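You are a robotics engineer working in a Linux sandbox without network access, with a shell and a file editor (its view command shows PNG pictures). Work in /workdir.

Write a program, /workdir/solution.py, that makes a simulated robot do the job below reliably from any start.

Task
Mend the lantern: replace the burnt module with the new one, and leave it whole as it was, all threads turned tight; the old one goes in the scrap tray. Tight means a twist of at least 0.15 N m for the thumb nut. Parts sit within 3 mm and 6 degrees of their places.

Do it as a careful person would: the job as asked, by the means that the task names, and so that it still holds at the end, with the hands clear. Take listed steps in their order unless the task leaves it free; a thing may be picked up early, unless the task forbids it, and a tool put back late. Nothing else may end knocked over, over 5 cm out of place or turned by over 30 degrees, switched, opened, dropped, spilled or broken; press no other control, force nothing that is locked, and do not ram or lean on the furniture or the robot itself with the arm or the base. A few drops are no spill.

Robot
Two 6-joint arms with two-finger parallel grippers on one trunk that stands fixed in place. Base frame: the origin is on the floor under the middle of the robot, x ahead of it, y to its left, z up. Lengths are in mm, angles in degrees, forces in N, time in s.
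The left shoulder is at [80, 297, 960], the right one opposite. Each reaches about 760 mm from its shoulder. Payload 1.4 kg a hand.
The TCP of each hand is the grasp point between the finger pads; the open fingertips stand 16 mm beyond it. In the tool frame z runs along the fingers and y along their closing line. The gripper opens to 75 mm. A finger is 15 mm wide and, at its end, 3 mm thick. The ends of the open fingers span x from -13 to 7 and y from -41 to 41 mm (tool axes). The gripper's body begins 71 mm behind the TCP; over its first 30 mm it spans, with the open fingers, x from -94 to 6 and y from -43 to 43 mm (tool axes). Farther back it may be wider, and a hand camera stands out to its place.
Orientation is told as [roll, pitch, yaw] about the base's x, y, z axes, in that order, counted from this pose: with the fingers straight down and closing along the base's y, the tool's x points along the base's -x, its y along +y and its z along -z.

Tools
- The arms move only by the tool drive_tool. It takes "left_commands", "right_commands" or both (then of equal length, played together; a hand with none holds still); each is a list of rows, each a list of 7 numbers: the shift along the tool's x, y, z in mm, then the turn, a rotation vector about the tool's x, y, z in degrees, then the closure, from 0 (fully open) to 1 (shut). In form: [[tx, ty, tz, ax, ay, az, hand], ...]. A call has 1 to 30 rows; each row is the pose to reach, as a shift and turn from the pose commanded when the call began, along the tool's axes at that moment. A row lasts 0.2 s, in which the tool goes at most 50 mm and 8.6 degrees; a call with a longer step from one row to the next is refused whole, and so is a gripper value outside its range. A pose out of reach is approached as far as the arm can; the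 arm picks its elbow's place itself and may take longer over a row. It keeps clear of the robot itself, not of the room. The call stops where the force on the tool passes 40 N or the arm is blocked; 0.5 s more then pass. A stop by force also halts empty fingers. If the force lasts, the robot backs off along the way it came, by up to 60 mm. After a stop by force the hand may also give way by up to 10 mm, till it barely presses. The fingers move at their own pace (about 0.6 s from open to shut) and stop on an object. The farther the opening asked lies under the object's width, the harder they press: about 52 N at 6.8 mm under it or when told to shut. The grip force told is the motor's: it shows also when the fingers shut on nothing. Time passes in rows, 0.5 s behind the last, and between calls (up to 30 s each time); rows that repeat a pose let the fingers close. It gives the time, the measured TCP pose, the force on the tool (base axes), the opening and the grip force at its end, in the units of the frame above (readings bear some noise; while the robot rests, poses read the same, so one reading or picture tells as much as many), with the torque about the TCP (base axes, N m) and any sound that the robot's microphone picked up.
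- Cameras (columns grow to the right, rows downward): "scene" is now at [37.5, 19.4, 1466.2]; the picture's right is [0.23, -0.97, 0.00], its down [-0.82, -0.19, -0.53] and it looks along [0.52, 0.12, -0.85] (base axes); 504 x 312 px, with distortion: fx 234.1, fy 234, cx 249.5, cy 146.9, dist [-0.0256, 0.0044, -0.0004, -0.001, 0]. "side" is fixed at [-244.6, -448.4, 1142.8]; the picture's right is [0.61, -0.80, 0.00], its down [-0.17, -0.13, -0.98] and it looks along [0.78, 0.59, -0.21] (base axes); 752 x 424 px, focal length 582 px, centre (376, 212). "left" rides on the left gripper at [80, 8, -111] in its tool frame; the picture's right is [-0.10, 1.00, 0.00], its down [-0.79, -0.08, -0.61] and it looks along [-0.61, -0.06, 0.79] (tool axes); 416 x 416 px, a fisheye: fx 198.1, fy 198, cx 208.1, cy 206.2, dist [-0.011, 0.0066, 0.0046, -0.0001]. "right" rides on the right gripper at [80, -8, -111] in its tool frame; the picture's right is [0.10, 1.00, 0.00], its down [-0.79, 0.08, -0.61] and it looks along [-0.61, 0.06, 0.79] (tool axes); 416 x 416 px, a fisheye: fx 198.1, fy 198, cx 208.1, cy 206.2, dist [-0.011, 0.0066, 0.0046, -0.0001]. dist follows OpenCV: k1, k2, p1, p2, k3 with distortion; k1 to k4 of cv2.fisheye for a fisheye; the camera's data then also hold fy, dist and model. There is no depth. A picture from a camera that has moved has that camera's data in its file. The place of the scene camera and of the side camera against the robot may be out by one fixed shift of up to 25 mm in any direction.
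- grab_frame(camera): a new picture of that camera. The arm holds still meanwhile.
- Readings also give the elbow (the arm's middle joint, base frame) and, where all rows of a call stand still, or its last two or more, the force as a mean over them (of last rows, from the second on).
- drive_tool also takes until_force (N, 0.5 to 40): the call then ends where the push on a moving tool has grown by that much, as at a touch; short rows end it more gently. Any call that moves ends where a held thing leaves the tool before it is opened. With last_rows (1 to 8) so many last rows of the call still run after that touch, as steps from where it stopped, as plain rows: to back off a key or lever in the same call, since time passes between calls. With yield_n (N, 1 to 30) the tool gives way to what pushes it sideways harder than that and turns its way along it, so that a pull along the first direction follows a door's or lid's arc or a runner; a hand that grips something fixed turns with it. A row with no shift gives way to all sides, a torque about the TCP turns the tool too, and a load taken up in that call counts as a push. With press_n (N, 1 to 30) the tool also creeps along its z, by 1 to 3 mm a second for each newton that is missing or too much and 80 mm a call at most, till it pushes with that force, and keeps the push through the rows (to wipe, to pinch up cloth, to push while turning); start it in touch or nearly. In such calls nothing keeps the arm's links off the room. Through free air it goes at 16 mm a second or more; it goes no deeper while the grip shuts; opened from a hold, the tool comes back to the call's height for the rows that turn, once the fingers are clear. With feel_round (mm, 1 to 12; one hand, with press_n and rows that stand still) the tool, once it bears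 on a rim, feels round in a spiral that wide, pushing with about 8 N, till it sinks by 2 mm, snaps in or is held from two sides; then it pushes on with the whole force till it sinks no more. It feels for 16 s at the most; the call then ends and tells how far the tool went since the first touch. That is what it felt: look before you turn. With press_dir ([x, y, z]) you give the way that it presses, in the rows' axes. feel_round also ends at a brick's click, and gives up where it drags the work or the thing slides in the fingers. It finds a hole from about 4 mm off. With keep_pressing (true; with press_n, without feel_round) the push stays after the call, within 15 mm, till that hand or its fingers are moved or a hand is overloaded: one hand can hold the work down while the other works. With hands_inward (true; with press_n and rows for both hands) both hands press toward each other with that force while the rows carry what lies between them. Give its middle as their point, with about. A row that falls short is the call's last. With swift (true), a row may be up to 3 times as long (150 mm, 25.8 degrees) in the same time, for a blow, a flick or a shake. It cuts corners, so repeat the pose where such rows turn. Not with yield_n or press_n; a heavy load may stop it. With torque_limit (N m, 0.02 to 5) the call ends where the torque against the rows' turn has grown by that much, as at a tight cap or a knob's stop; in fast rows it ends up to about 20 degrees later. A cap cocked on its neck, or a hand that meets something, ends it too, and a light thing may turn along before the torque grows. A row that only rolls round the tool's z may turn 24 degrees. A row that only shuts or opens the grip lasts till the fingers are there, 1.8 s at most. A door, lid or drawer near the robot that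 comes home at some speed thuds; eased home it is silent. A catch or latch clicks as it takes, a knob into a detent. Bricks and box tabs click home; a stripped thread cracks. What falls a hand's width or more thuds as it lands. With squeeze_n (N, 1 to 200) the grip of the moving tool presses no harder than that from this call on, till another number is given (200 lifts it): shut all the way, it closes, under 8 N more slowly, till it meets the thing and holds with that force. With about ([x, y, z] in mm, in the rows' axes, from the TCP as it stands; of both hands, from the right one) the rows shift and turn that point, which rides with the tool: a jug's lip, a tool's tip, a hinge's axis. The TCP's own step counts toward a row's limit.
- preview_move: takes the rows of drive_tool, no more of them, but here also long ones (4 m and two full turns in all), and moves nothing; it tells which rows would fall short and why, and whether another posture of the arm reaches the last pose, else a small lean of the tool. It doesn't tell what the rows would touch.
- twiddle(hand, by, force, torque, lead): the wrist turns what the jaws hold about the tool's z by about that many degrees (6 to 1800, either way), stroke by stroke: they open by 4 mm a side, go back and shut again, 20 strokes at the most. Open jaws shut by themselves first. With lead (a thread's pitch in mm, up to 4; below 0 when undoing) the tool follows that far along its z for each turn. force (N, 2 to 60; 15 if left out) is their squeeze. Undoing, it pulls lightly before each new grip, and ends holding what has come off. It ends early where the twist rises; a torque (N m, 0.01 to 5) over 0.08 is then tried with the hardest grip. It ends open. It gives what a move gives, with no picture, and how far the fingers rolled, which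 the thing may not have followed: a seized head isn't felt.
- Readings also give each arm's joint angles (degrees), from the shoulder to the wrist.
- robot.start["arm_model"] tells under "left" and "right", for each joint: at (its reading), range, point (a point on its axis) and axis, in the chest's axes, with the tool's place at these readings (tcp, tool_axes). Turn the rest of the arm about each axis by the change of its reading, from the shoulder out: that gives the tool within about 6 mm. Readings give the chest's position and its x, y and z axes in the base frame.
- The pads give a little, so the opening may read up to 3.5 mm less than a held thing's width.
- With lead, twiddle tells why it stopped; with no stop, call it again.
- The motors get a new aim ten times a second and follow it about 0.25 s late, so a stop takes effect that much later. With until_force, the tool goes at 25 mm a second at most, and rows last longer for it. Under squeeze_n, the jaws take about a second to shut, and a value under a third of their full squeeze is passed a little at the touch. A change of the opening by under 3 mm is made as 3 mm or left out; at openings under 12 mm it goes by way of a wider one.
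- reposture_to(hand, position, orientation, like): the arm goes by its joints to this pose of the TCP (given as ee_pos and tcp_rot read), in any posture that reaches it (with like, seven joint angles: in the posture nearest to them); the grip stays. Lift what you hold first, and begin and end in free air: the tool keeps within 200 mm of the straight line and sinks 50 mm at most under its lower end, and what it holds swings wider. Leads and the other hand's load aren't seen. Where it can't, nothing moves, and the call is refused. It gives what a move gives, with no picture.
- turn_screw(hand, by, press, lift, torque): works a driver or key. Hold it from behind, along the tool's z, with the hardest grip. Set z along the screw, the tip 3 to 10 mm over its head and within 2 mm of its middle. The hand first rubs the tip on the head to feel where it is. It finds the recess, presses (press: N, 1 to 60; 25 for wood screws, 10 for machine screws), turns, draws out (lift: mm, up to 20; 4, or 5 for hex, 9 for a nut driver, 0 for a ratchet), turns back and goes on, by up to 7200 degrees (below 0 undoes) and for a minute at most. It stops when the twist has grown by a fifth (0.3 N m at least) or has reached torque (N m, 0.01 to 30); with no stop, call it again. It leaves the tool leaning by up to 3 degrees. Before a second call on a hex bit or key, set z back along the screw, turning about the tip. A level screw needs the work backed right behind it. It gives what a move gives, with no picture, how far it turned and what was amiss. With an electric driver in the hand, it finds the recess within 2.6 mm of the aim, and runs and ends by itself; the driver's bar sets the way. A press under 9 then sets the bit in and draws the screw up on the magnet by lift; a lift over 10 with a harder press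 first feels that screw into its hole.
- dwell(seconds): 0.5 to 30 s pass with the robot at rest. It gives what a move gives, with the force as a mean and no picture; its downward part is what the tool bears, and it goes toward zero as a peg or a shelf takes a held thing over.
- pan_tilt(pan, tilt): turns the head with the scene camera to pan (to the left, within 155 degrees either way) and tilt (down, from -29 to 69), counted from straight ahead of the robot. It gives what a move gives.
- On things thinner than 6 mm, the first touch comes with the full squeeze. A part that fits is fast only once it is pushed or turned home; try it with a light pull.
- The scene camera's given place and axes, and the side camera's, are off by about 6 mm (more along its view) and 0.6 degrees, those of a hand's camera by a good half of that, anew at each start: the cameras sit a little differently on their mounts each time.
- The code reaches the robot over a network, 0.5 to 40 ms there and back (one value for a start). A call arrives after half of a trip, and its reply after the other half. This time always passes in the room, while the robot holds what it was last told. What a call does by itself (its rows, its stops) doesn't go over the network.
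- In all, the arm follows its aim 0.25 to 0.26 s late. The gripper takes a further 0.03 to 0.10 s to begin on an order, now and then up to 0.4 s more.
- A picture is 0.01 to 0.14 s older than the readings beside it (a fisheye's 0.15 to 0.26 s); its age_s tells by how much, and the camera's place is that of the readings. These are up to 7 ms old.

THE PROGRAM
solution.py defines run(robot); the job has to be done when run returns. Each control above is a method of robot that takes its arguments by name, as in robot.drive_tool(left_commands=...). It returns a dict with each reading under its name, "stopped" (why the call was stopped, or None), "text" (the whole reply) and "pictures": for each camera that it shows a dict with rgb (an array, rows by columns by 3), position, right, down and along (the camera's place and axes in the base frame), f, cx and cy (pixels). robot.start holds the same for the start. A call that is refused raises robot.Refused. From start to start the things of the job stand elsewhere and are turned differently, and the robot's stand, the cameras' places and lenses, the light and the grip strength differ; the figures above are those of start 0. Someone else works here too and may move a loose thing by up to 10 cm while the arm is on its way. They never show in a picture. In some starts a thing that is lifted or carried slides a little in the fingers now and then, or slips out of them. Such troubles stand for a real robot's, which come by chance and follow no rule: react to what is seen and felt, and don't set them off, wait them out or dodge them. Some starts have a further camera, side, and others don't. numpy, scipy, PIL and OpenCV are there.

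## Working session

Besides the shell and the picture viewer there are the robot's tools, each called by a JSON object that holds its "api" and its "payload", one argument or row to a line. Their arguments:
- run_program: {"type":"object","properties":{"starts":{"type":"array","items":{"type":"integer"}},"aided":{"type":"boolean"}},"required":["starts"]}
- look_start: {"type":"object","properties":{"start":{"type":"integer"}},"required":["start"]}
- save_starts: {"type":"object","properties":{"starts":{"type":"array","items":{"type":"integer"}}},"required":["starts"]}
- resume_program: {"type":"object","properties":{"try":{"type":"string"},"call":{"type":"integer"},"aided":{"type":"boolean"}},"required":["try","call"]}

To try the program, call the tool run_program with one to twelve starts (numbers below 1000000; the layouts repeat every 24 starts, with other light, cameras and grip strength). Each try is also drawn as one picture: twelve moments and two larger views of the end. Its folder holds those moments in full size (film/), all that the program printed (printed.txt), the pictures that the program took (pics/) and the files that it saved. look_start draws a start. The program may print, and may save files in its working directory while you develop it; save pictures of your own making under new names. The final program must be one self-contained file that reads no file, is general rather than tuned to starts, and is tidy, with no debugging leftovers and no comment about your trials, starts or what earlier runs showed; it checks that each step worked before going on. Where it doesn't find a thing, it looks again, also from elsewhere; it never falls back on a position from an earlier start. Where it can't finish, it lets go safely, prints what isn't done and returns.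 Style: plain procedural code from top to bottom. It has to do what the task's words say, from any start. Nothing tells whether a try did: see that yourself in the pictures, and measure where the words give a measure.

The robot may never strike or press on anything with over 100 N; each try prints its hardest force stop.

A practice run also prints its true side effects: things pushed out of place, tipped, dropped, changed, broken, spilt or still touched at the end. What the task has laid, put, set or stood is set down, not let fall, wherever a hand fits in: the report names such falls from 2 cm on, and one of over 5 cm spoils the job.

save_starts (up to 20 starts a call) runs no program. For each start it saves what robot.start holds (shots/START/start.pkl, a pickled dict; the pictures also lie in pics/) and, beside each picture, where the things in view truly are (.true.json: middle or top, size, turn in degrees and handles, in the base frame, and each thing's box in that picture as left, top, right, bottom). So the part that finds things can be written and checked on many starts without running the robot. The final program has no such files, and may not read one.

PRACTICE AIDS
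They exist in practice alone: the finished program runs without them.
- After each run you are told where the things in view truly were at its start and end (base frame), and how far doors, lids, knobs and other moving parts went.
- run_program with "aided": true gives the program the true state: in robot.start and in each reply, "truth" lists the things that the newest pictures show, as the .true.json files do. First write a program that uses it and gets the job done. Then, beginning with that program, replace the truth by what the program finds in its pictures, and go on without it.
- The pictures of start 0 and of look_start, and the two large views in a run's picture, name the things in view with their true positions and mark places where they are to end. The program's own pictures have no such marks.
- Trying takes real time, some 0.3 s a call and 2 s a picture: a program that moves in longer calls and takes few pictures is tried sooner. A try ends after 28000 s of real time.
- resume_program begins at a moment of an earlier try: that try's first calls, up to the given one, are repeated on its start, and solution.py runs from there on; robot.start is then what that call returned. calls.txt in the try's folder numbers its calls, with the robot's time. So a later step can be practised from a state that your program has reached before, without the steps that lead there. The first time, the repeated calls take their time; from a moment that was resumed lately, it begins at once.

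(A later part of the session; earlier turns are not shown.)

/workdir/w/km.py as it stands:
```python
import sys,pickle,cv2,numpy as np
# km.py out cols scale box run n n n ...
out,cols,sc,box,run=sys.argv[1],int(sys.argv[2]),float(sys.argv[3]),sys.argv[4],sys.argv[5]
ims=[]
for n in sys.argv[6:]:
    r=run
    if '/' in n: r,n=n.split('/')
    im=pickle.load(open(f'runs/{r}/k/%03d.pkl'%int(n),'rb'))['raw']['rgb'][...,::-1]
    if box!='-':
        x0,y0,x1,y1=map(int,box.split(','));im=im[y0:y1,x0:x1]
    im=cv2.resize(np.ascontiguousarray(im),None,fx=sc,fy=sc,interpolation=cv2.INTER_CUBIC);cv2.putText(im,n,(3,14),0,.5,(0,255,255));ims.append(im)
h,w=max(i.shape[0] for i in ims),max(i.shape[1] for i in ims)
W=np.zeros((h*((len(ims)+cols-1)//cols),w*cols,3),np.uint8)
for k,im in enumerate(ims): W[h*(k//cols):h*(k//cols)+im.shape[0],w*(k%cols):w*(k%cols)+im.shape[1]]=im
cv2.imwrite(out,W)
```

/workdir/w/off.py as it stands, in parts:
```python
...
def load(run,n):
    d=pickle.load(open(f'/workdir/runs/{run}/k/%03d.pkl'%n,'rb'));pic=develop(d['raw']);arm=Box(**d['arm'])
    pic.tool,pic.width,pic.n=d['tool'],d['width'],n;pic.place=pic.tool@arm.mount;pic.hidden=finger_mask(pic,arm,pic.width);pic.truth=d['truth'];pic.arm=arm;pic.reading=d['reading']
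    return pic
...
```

```bash
cd /workdir; grep -v "HELD\|SEE\|stripe" runs/020_start0/log.txt | cut -c1-170 | sed 's/\[ */[/g; s/  */ /g'; grep "HELD\|stripe\|SEE" runs/020_start0/log.txt | head -12 | cut -c1-170
```

```text
 . 223 t 325.1 6 l [428.3 232.1 920.4] -11.0 F [-1.0, -0.1, -0.5] [0.05, -0.03, -0.01] o 13.0 38.5 
 PART in L [2.3 5.43 149.95] yaw -2.67 tilt [-0.67 -0.52]
 . 225 t 326.7 5 l [425.7 230.4 850.8] -8.3 F [-0.2, 0.3, 1.2] [0.03, 0.07, 0.0] o 13.0 38.4 
 PART in L [1.09 -2.35 79.89] yaw 0.24 tilt [0.02 -0.24]
TRY 0 0 0
 . 227 t 327.7 2 l [424. 228.6 843.6] -8.3 F [1.4, -0.9, 2.9] [0.02, 0.0, 0.03] o 13.0 38.9 
 . 228 t 329.0 4 l [421.9 229.5 840.6] -8.4 F [-0.6, -0.9, 6.4] [-0.07, -0.36, -0.03] o 13.0 38.8 
 PART in L [-2.6 -2.36 71.04] yaw -2.0 tilt [0.39 0.38]
 . 230 t 331.2 8 l [419.1 228.7 839. ] -7.5 F [-0.8, -0.6, 12.3] [-0.18, -0.72, -0.12] o 13.0 38.8 
 PART in L [-4.18 -5.58 69.51] yaw 1.58 tilt [0.51 1.02]
 NOW n base 431,232,804 -30 t0 f740; module 423,230,832 154 t1 f811;
 . 232 t 332.6 4 l [419.6 229.4 840.3] -8.9 F [-4.3, 0.4, 3.5] [-0.13, -0.25, 0.0] o 13.0 38.3 
TRY 0 0 0
 . 233 t 333.5 2 l [420.5 230.5 842.4] -8.9 F [-1.5, -0.9, -1.7] [-0.04, -0.05, -0.07] o 13.0 38.6 
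 . 234 t 334.9 4 l [420.4 230.1 841.1] -9.0 F [-0.9, -0.8, 7.2] [-0.19, -0.43, -0.07] o 13.0 38.6 
 PART in L [-4.26 -2.64 70.81] yaw -1.53 tilt [0.87 0.59]
 . 236 t 337.1 8 l [418.8 230.7 838.9] -8.0 F [-1.2, 0.0, 13.3] [-0.24, -0.82, -0.16] o 13.0 38.5 
 PART in L [-5.57 -3.81 69.56] yaw -0.16 tilt [1. 0.67]
 NOW n base 431,232,804 -30 t0 f740; module 423,232,832 154 t1 f811;
 . 238 t 338.5 4 l [418.8 230.5 840.2] -8.0 F [-4.0, -0.1, 6.6] [-0.09, -0.37, -0.07] o 13.0 38.3 
TRY 0 0 0
 . 239 t 339.4 2 l [420.7 231.2 841.9] -8.0 F [-7.8, -0.3, 0.9] [0.01, -0.18, -0.04] o 13.0 38.9 
 . 240 t 340.5 3 l [420.2 230.5 840.4] -8.3 F [-2.5, 0.3, 7.5] [-0.1, -0.38, 0.0] o 13.0 37.8 
 PART in L [-4.89 -1.76 70.14] yaw -2.54 tilt [0.71 0.64]
 . 242 t 342.7 8 l [418.7 230. 839.1] -6.6 F [-3.1, -0.4, 13.3] [-0.22, -0.91, -0.14] o 13.0 38.6 
 PART in L [-5.45 -4.55 69.55] yaw 2.16 tilt [0.76 0.67]
 NOW n base 431,232,804 -29 t0 f740; module 423,231,832 155 t1 f811;
 . 244 t 344.1 4 l [419.8 231.6 840.3] -8.6 F [-8.0, 2.6, 4.6] [-0.21, -0.36, 0.01] o 13.0 38.6 
TRY 1 0 0
 . 245 t 345.1 2 l [420.1 231.4 841.8] -8.6 F [-4.0, 1.2, 1.0] [-0.1, -0.17, -0.06] o 13.0 38.2 
 . 246 t 346.4 4 l [420. 231.1 840.7] -8.7 F [-0.6, 0.5, 9.6] [-0.28, -0.52, -0.02] o 13.0 37.9 
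 PART in L [-5.45 -2.42 70.53] yaw -1.28 tilt [1.05 0.41]
 . 248 t 348.6 8 l [419. 230.1 839.2] -7.8 F [-4.2, 0.2, 14.8] [-0.27, -0.82, -0.1] o 13.0 38.8 
 PART in L [-5.5 -3.83 69.9 ] yaw -0.27 tilt [0.9 0.9]
 NOW n base 431,232,804 -29 t0 f740; module 423,232,832 154 t2 f811;
 . 250 t 350.0 4 l [420.6 229.3 841.2] -7.9 F [-6.6, -1.3, 5.6] [-0.1, -0.43, -0.09] o 13.0 38.9 
TRY -1 0 0
 . 251 t 350.9 2 l [419.1 230.8 841.7] -7.8 F [3.9, -1.2, 0.4] [-0.05, -0.12, -0.1] o 13.0 38.7 
 . 252 t 352.2 4 l [418.7 230.1 840.2] -7.7 F [-1.2, -0.1, 8.9] [-0.2, -0.51, -0.11] o 13.0 38.4 
 PART in L [-6.28 -3.48 70.05] yaw 0.27 tilt [1.05 0.76]
 . 254 t 354.4 8 l [419.6 231. 838.4] -8.0 F [-2.9, 1.4, 15.5] [-0.33, -0.83, -0.04] o 13.0 38.3 
 PART in L [-5.77 -1.81 69.26] yaw -1.91 tilt [0.35 0.49]
 NOW n base 431,231,804 -29 t0 f740; module 424,233,831 152 t1 f811;
 . 256 t 355.6 3 l [419.7 229.8 840.6] -6.6 F [-5.0, -0.3, 6.1] [-0.09, -0.35, -0.11] o 13.0 37.9 
TRY 0 1 0
 . 257 t 356.6 2 l [421. 230.3 842.5] -6.6 F [-8.0, 1.1, 2.9] [-0.07, -0.3, -0.13] o 13.0 38.8 
 . 258 t 357.9 4 l [420.6 230.3 841.5] -6.5 F [-2.2, -1.2, 11.1] [-0.16, -0.65, -0.16] o 13.0 39.1 
 PART in L [-5.71 -1.68 71.46] yaw 0.04 tilt [1.18 0.54]
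 . 260 t 360.3 9 l [419.8 230.3 839.3] -6.6 F [-2.2, 0.2, 16.6] [-0.33, -0.88, -0.05] o 13.0 38.6 
 PART in L [-6.1 -1.17 70.06] yaw -1.76 tilt [0.82 0.58]
 NOW n base 431,230,804 -28 t0 f740; module 424,232,832 154 t2 f811;
 . 262 t 361.7 4 l [420.8 229.5 841.5] -5.4 F [-7.0, -0.3, 6.8] [-0.13, -0.46, -0.1] o 13.0 38.6 
TRY 0 -1 0
 . 263 t 362.6 2 l [419.3 229.4 842.1] -4.8 F [2.7, -0.4, 2.4] [-0.15, -0.14, -0.05] o 13.0 38.6 
 . 264 t 363.9 4 l [419.4 229.3 840.4] -4.8 F [-3.1, 2.1, 9.6] [-0.35, -0.47, 0.07] o 13.0 38.6 
 PART in L [-6.34 -1.43 70.28] yaw -0.63 tilt [0.86 0.26]
 . 266 t 366.1 8 l [418.9 229.2 839.4] -4.4 F [-1.6, 1.7, 15.8] [-0.4, -0.91, -0.01] o 13.0 38.0 
 PART in L [-6.53 -2.96 70.17] yaw 1.29 tilt [0.84 0.33]
 NOW n base 431,229,804 -27 t0 f740; module 423,230,832 158 t1 f811;
 . 268 t 367.6 4 l [420.3 229.4 841.4] -5.3 F [-4.7, 1.2, 8.9] [-0.29, -0.39, 0.06] o 13.0 38.8 
TRY 0 0 5
 . 269 t 368.6 2 l [419. 225.4 843. ] -0.7 F [0.9, -2.9, 2.7] [0.06, -0.14, -0.14] o 13.0 38.9 
 . 270 t 369.9 4 l [419.2 226.2 841. ] -1.0 F [-3.5, -1.1, 10.9] [-0.06, -0.59, -0.07] o 13.0 38.3 
 PART in L [-6.7 -3.09 71.03] yaw 1.46 tilt [1.16 0.96]
 . 272 t 372.3 9 l [417.8 224.9 839.5] 1.0 F [-5.0, -1.1, 17.1] [-0.18, -1.02, -0.17] o 13.0 38.5 
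 PART in L [-6.65 -6.53 70.5 ] yaw 5.47 tilt [0.95 1.49]
 NOW n base 431,227,804 -25 t0 f740; module 422,224,832 163 t3 f811;
 . 274 t 373.7 4 l [419.9 224.3 841.7] 0.4 F [-5.1, 0.8, 9.0] [-0.22, -0.56, -0.03] o 13.0 38.2 
TRY 0 0 -5
 . 275 t 374.8 3 l [422.4 231.3 842.4] -8.9 F [-0.7, 1.4, 3.4] [-0.18, -0.18, 0.01] o 13.0 38.6 
 . 276 t 376.2 4 l [422.1 230.7 840.8] -9.5 F [-2.2, 2.1, 12.3] [-0.31, -0.54, 0.11] o 13.0 38.6 
 PART in L [-5.18 2.81 70.8 ] yaw -9.58 tilt [0.89 -0.23]
 . 278 t 378.4 8 l [420.1 227.1 838.9] -5.6 F [-3.1, 1.0, 17.4] [-0.31, -1.05, -0.09] o 13.0 38.4 
 PART in L [-5.18 -3.78 69.82] yaw -2.16 tilt [0.37 1.29]
 NOW n base 431,226,804 -24 t0 f740; module 424,226,832 157 t2 f811;
 . 280 t 379.8 4 l [425.3 228.1 840.9] -8.0 F [-4.3, 1.8, 10.0] [-0.3, -0.48, 0.01] o 13.0 38.3 
TRY 0 0 90
 . 281 t 383.3 15 l [430.2 227.5 834.9] 87.4 F [4.1, -0.6, -0.1] [-0.02, 0.05, -0.04] o 13.0 38.3 
 . 282 t 384.3 2 l [429.3 229.7 828.8] 87.7 F [-0.8, -0.1, 0.3] [-0.01, 0.0, -0.01] o 12.6 37.6 ['stops so far: 1, the hardest at 40 N', 'stopped in row 2 (left hand): t
 PART in L [-1.03 11.67 58.08] yaw 85.0 tilt [0.06 -0.25]
 . 284 t 386.1 6 l [432.7 225.2 827.6] 91.3 F [2.7, 1.7, 5.9] [0.1, 0.13, -0.06] o 12.6 37.1 ['stops so far: 1, the hardest at 40 N']
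 PART in L [7.61 4.87 58.94] yaw 90.39 tilt [-2.37 -0.71]
 NOW n base 432,219,804 -16 t0 f740; module 440,221,821 -105 t3 f800;
 . 286 t 387.5 4 l [433.4 221.1 828.5] 90.8 F [-3.6, 0.5, 1.5] [0.0, -0.03, 0.02] o 12.6 37.4 ['stops so far: 1, the hardest at 40 N']
  HELD 224 module rms 0.33 sup 44 / 88 dx [-1.04 -0.11 -0.81  0.03 -0.62  0.01] at [-1.4 -0.1 30.2] tilt 0.6
     stripe -2.79
  SEE 224 L rms 0.16 sup 135 / 197 dq [-0.13  0.08 -0.07  0.01  0.2  -0.06] dW [-0.78 -1.74 -0.02] -> [425.5 229.7] -30.0
  HELD 226 module rms 0.35 sup 39 / 88 dx [-0.02 -0.03 -0.07 -0.   -0.03 -0.  ] at [-1.4 -0.2 30.1] tilt 0.6
     stripe -0.74
  SEE 226 L rms 0.16 sup 147 / 242 dq [ 0.41 -0.06  0.3  -0.17  0.15  0.86] dW [-0.    0.44 -0.62] -> [425.8 230.1] -30.7
  HELD 229 module rms 0.38 sup 42 / 88 dx [-0.05 -0.08 -0.15 -0.01  0.01 -0.01] at [-1.5 -0.2 30. ] tilt 0.6
     stripe -0.56
  SEE 229 L rms 0.15 sup 141 / 247 dq [ 0.06 -0.06  0.01  0.08  0.07 -0.38] dW [ 0.15 -0.11  0.79] -> [425.8 229.9] -29.9
  HELD 231 module rms 0.36 sup 43 / 88 dx [ 0.06  0.09 -0.01 -0.03 -0.02 -0.01] at [-1.4 -0.1 30. ] tilt 0.7
     stripe 1.23
  SEE 231 L rms 0.16 sup 146 / 247 dq [ 0.02 -0.04 -0.04  0.1  -0.03  0.29] dW [-0.16  0.49 -0.76] -> [425.9 230.4] -30.7
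```

```bash
cd /workdir; ls runs/011_start0/k runs/012_start0/k runs/013_start0/k | tr '\n' ' '; echo; python3 w/km.py w/a.png 4 2 130,90,290,270 011_start0 90 92 94 97 012_start0/110 012_start0/114 012_start0/116 012_start0/120 013_start0/136 013_start0/139 013_start0/142 013_start0/144 014_start0/157 014_start0/160 014_start0/163 014_start0/165
```

```text
runs/011_start0/k: 002.pkl 004.pkl 006.pkl 009.pkl 011.pkl 014.pkl 021.pkl 028.pkl 035.pkl 038.pkl 040.pkl 042.pkl 044.pkl 046.pkl 048.pkl 050.pkl 053.pkl 056.pkl 058.pkl 061.pkl 068.pkl 075.pkl 082.pkl 085.pkl 087.pkl 089.pkl 091.pkl 093.pkl 095.pkl 097.pkl  runs/012_start0/k: 100.pkl 102.pkl 104.pkl 106.pkl 108.pkl 110.pkl 112.pkl 114.pkl 116.pkl 118.pkl 120.pkl 122.pkl 124.pkl 126.pkl 128.pkl  runs/013_start0/k: 130.pkl 132.pkl 134.pkl 136.pkl 139.pkl 142.pkl 144.pkl 147.pkl 149.pkl 151.pkl 155.pkl 157.pkl Traceback (most recent call last):
  File "/workdir/w/km.py", line 8, in <module>
    im=pickle.load(open(f'runs/{r}/k/%03d.pkl'%int(n),'rb'))['raw']['rgb'][...,::-1]
                   ~~~~^^^^^^^^^^^^^^^^^^^^^^^^^^^^^^^^^^^^
FileNotFoundError: [Errno 2] No such file or directory: 'runs/011_start0/k/090.pkl'
```

```bash
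cd /workdir; python3 w/km.py w/a.png 4 2 130,90,290,270 011_start0 87 89 91 93 012_start0/110 012_start0/114 012_start0/116 012_start0/120 013_start0/136 013_start0/139 013_start0/142 013_start0/144 014_start0/157 014_start0/160 014_start0/163 014_start0/165
```

```text
(no output)
```

View /workdir/w/a.png

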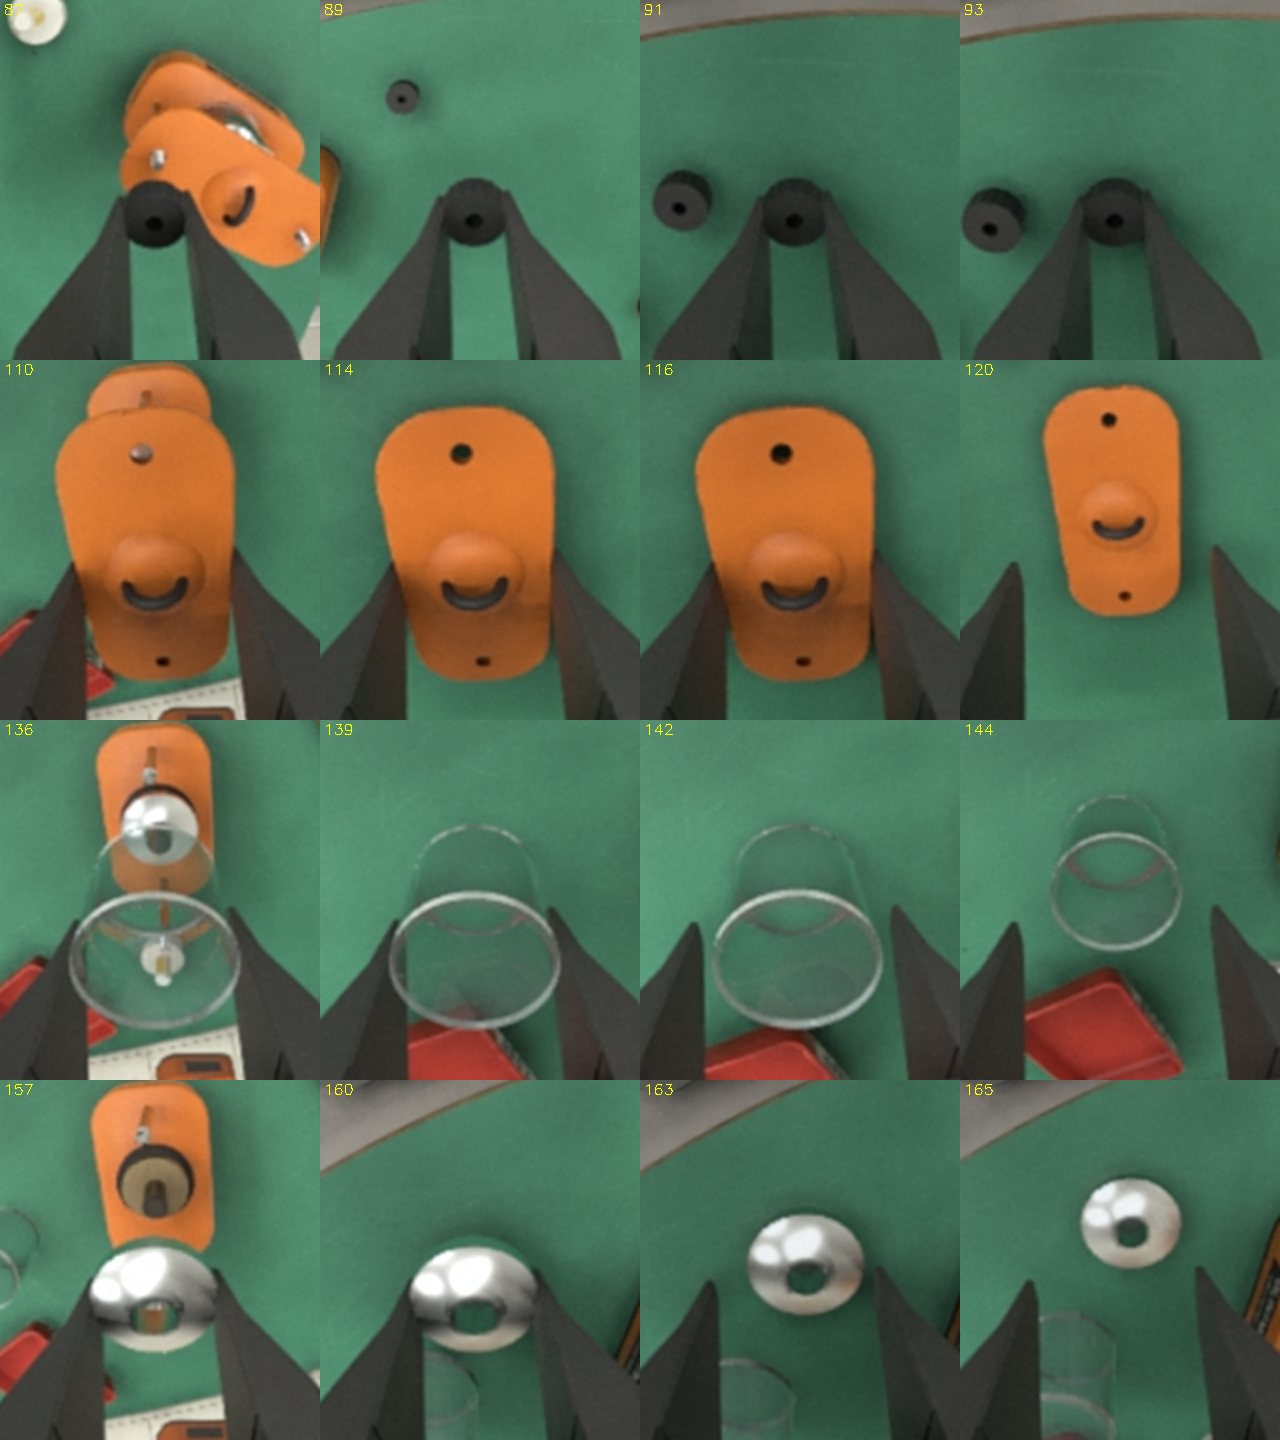

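```bash
cd /workdir; python3 - <<'E'
import json,glob
seen=set()
for f in sorted(glob.glob('shots/*/pics/000_scene.true.json')):
    for t in json.load(open(f))['things']:
        if t['name'] not in seen:
            seen.add(t['name']);print({k:v for k,v in t.items() if k not in('box',)})
E
python3 - <<'E'
import pickle,numpy as np
for s in range(0,24,1):
    d=pickle.load(open(f'/workdir/shots/{s}/start.pkl','rb'))
    print(s,d['chest position'],d['left_ee_pos'],d['right_ee_pos'],d['head pan, tilt'] if 'head pan, tilt' in d else '', np.round(d['pictures']['scene']['position']))
print(d['arm_model']['left'])
E
```

```text
{'name': 'lantern base', 'centre': [429.0, 232.0, 804.0], 'size': [124.0, 72.0, 128.0], 'yaw': -31.0, 'tilt': 0, 'foot_top_z': [740.0, 868.0]}
{'name': 'new module', 'centre': [556.0, 151.0, 760.0], 'size': [40.0, 40.0, 40.0], 'yaw': 125.0, 'tilt': 0, 'foot_top_z': [740.0, 780.0]}
{'name': 'cone reflector', 'centre': [429.0, 232.0, 811.0], 'size': [46.0, 44.0, 16.0], 'yaw': -31.0, 'tilt': 0, 'foot_top_z': [803.0, 819.0]}
{'name': 'lantern globe', 'centre': [429.0, 232.0, 818.0], 'size': [57.0, 57.0, 64.0], 'yaw': -31.0, 'tilt': 0, 'foot_top_z': [786.0, 850.0]}
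{'name': 'lantern hood', 'centre': [429.0, 232.0, 860.0], 'size': [122.0, 58.0, 31.0], 'yaw': -31.0, 'tilt': 0, 'foot_top_z': [844.0, 875.0]}
{'name': 'thumb nut', 'centre': [389.0, 256.0, 863.0], 'size': [24.0, 24.0, 15.0], 'yaw': -31.0, 'tilt': 0, 'foot_top_z': [856.0, 871.0]}
{'name': 'burnt module', 'centre': [429.0, 232.0, 812.0], 'size': [40.0, 40.0, 40.0], 'yaw': -31.0, 'tilt': 0, 'foot_top_z': [792.0, 832.0]}
{'name': 'scrap tray', 'top': [544.0, 12.0, 744.0], 'size': [104.0, 84.0], 'yaw': -176.0}
{'name': 'round lens', 'centre': [335.0, 520.0, 745.0], 'size': [44.0, 44.0, 10.0], 'yaw': -90.0, 'tilt': 0, 'foot_top_z': [740.0, 750.0]}
{'name': 'wide reflector', 'centre': [425.0, 510.0, 751.0], 'size': [44.0, 44.0, 23.0], 'yaw': -90.0, 'tilt': 0, 'foot_top_z': [740.0, 763.0]}
{'name': 'torch bezel', 'centre': [515.0, 490.0, 750.0], 'size': [51.0, 51.0, 20.0], 'yaw': -90.0, 'tilt': 0, 'foot_top_z': [740.0, 760.0]}
{'name': 'leaflet', 'centre': [705.0, 120.0, 873.0], 'size': [420.0, 193.0, 265.0], 'yaw': -92.0, 'tilt': 0, 'foot_top_z': [740.0, 1005.0]}
{'name': 'torch head', 'centre': [445.0, 590.0, 761.0], 'size': [47.0, 47.0, 42.0], 'yaw': -90.0, 'tilt': 0, 'foot_top_z': [740.0, 782.0]}
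0 [-0.0, -0.0, 959.9] [294.9, 265.5, 1005.7] [398.0, -301.2, 883.8] [13.1, 57.7] [  38.   19. 1466.]
1 [0.2, -0.1, 960.0] [294.3, 154.5, 1029.4] [264.2, -51.3, 1005.5] [17.3, 50.9] [  45.   28. 1477.]
2 [0.2, -0.0, 960.0] [336.9, 276.3, 1004.2] [396.8, -296.8, 884.1] [26.7, 51.0] [  39.   43. 1477.]
3 [0.2, -0.2, 960.0] [287.4, 269.2, 1004.8] [397.7, -304.1, 883.8] [24.4, 61.9] [  26.   33. 1460.]
4 [0.1, -0.0, 960.0] [278.1, 182.4, 1005.6] [266.8, -65.3, 1004.8] [7.6, 60.0] [  36.   11. 1463.]
5 [0.0, 0.1, 960.0] [284.5, 170.5, 1005.7] [297.3, -149.3, 1005.8] [-4.5, 56.7] [  41.   -7. 1468.]
6 [0.2, -0.1, 959.8] [298.7, 146.1, 1005.9] [258.8, -89.7, 1005.0] [8.1, 55.9] [  42.   12. 1469.]
7 [0.1, -0.1, 960.0] [308.8, 249.1, 1005.1] [269.5, -37.3, 1006.1] [23.0, 59.7] [  30.   32. 1463.]
8 [-0.0, 0.0, 960.0] [274.1, 21.8, 1006.8] [314.8, -238.3, 1005.8] [-1.3, 62.2] [  32.   -2. 1460.]
9 [-0.0, -0.0, 960.1] [282.9, 176.3, 1005.9] [269.5, -42.8, 1006.1] [2.7, 58.1] [  39.    4. 1466.]
10 [0.0, 0.1, 959.8] [256.9, 89.0, 1006.4] [290.9, -162.1, 1005.4] [-5.6, 56.9] [  41.   -8. 1467.]
11 [0.0, -0.0, 960.0] [305.7, 251.4, 1032.9] [270.1, -39.5, 1005.0] [4.2, 56.6] [  41.    6. 1468.]
12 [0.1, -0.1, 960.1] [265.8, 69.3, 1006.3] [293.3, -162.1, 1005.4] [-1.1, 56.9] [  41.   -2. 1467.]
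13 [-0.1, 0.0, 960.1] [290.2, 163.6, 1006.2] [262.9, -86.9, 1032.1] [14.3, 57.3] [  38.   21. 1467.]
14 [-0.1, -0.1, 959.9] [297.0, 154.6, 1005.4] [257.0, -95.4, 1004.8] [6.4, 57.9] [  39.    9. 1466.]
15 [0.3, 0.0, 959.9] [324.1, 227.8, 1006.4] [262.6, -71.9, 1006.3] [13.1, 58.8] [  36.   19. 1464.]
16 [0.1, -0.2, 960.1] [295.8, 264.6, 1005.2] [265.2, -58.3, 1005.4] [8.7, 54.1] [  44.   14. 1472.]
17 [0.1, 0.1, 960.0] [261.9, 81.6, 1005.4] [302.0, -152.6, 1009.9] [8.7, 58.1] [  38.   13. 1466.]
18 [-0.1, 0.1, 959.8] [258.3, 299.1, 1004.6] [398.0, -303.4, 884.0] [18.5, 58.7] [  34.   27. 1465.]
19 [-0.0, -0.0, 960.1] [278.9, 281.1, 1005.1] [272.1, -10.8, 1005.8] [17.7, 54.9] [  40.   27. 1471.]
20 [-0.1, 0.0, 959.9] [313.8, 297.6, 1005.9] [271.3, -24.1, 1005.9] [13.3, 56.4] [  39.   20. 1468.]
21 [0.2, -0.1, 960.0] [264.4, 69.8, 1006.4] [295.0, -161.6, 1005.2] [-4.1, 58.5] [  38.   -6. 1465.]
22 [-0.0, -0.1, 960.1] [308.2, 352.7, 1005.1] [397.0, -304.3, 883.5] [23.4, 60.0] [  29.   33. 1463.]
23 [-0.0, 0.1, 960.0] [269.0, 53.0, 1006.3] [316.1, -235.0, 1005.2] [-12.4, 62.8] [  30.  -17. 1459.]
{'at': [44.52, 18.22, 0.01, 77.28, 84.13, 90.45, 44.32], 'range': [[-148.0, 173.0], [-88.0, 118.0], [0.0, 0.0], [2.0, 175.0], [-88.0, 88.0], [2.0, 178.0], [-118.0, 118.0]], 'point': [[60.0, 300.0, -40.9], [74.2, 286.0, 0.0], [74.2, 286.0, 0.0], [133.1, 228.1, 250.8], [311.1, 53.1, 287.0], [339.6, 25.1, 213.3], [311.8, 52.8, 177.7]], 'axis': [[0.0, 0.0, -1.0], [0.7011, 0.713, 0.0], [0.0, 0.0, 0.0], [0.7011, 0.713, 0.0], [0.7011, 0.713, 0.0], [0.713, -0.7011, 0.0065], [-0.0101, -0.001, 0.9999]], 'slides': [False, False, False, False, False, False, False], 'tcp': [269.1, 53.1, 46.3], 'tool_axes': [[-0.9999, 0.0035, -0.0101], [0.0035, 1.0, 0.0011], [0.0101, 0.001, -0.9999]]}
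```

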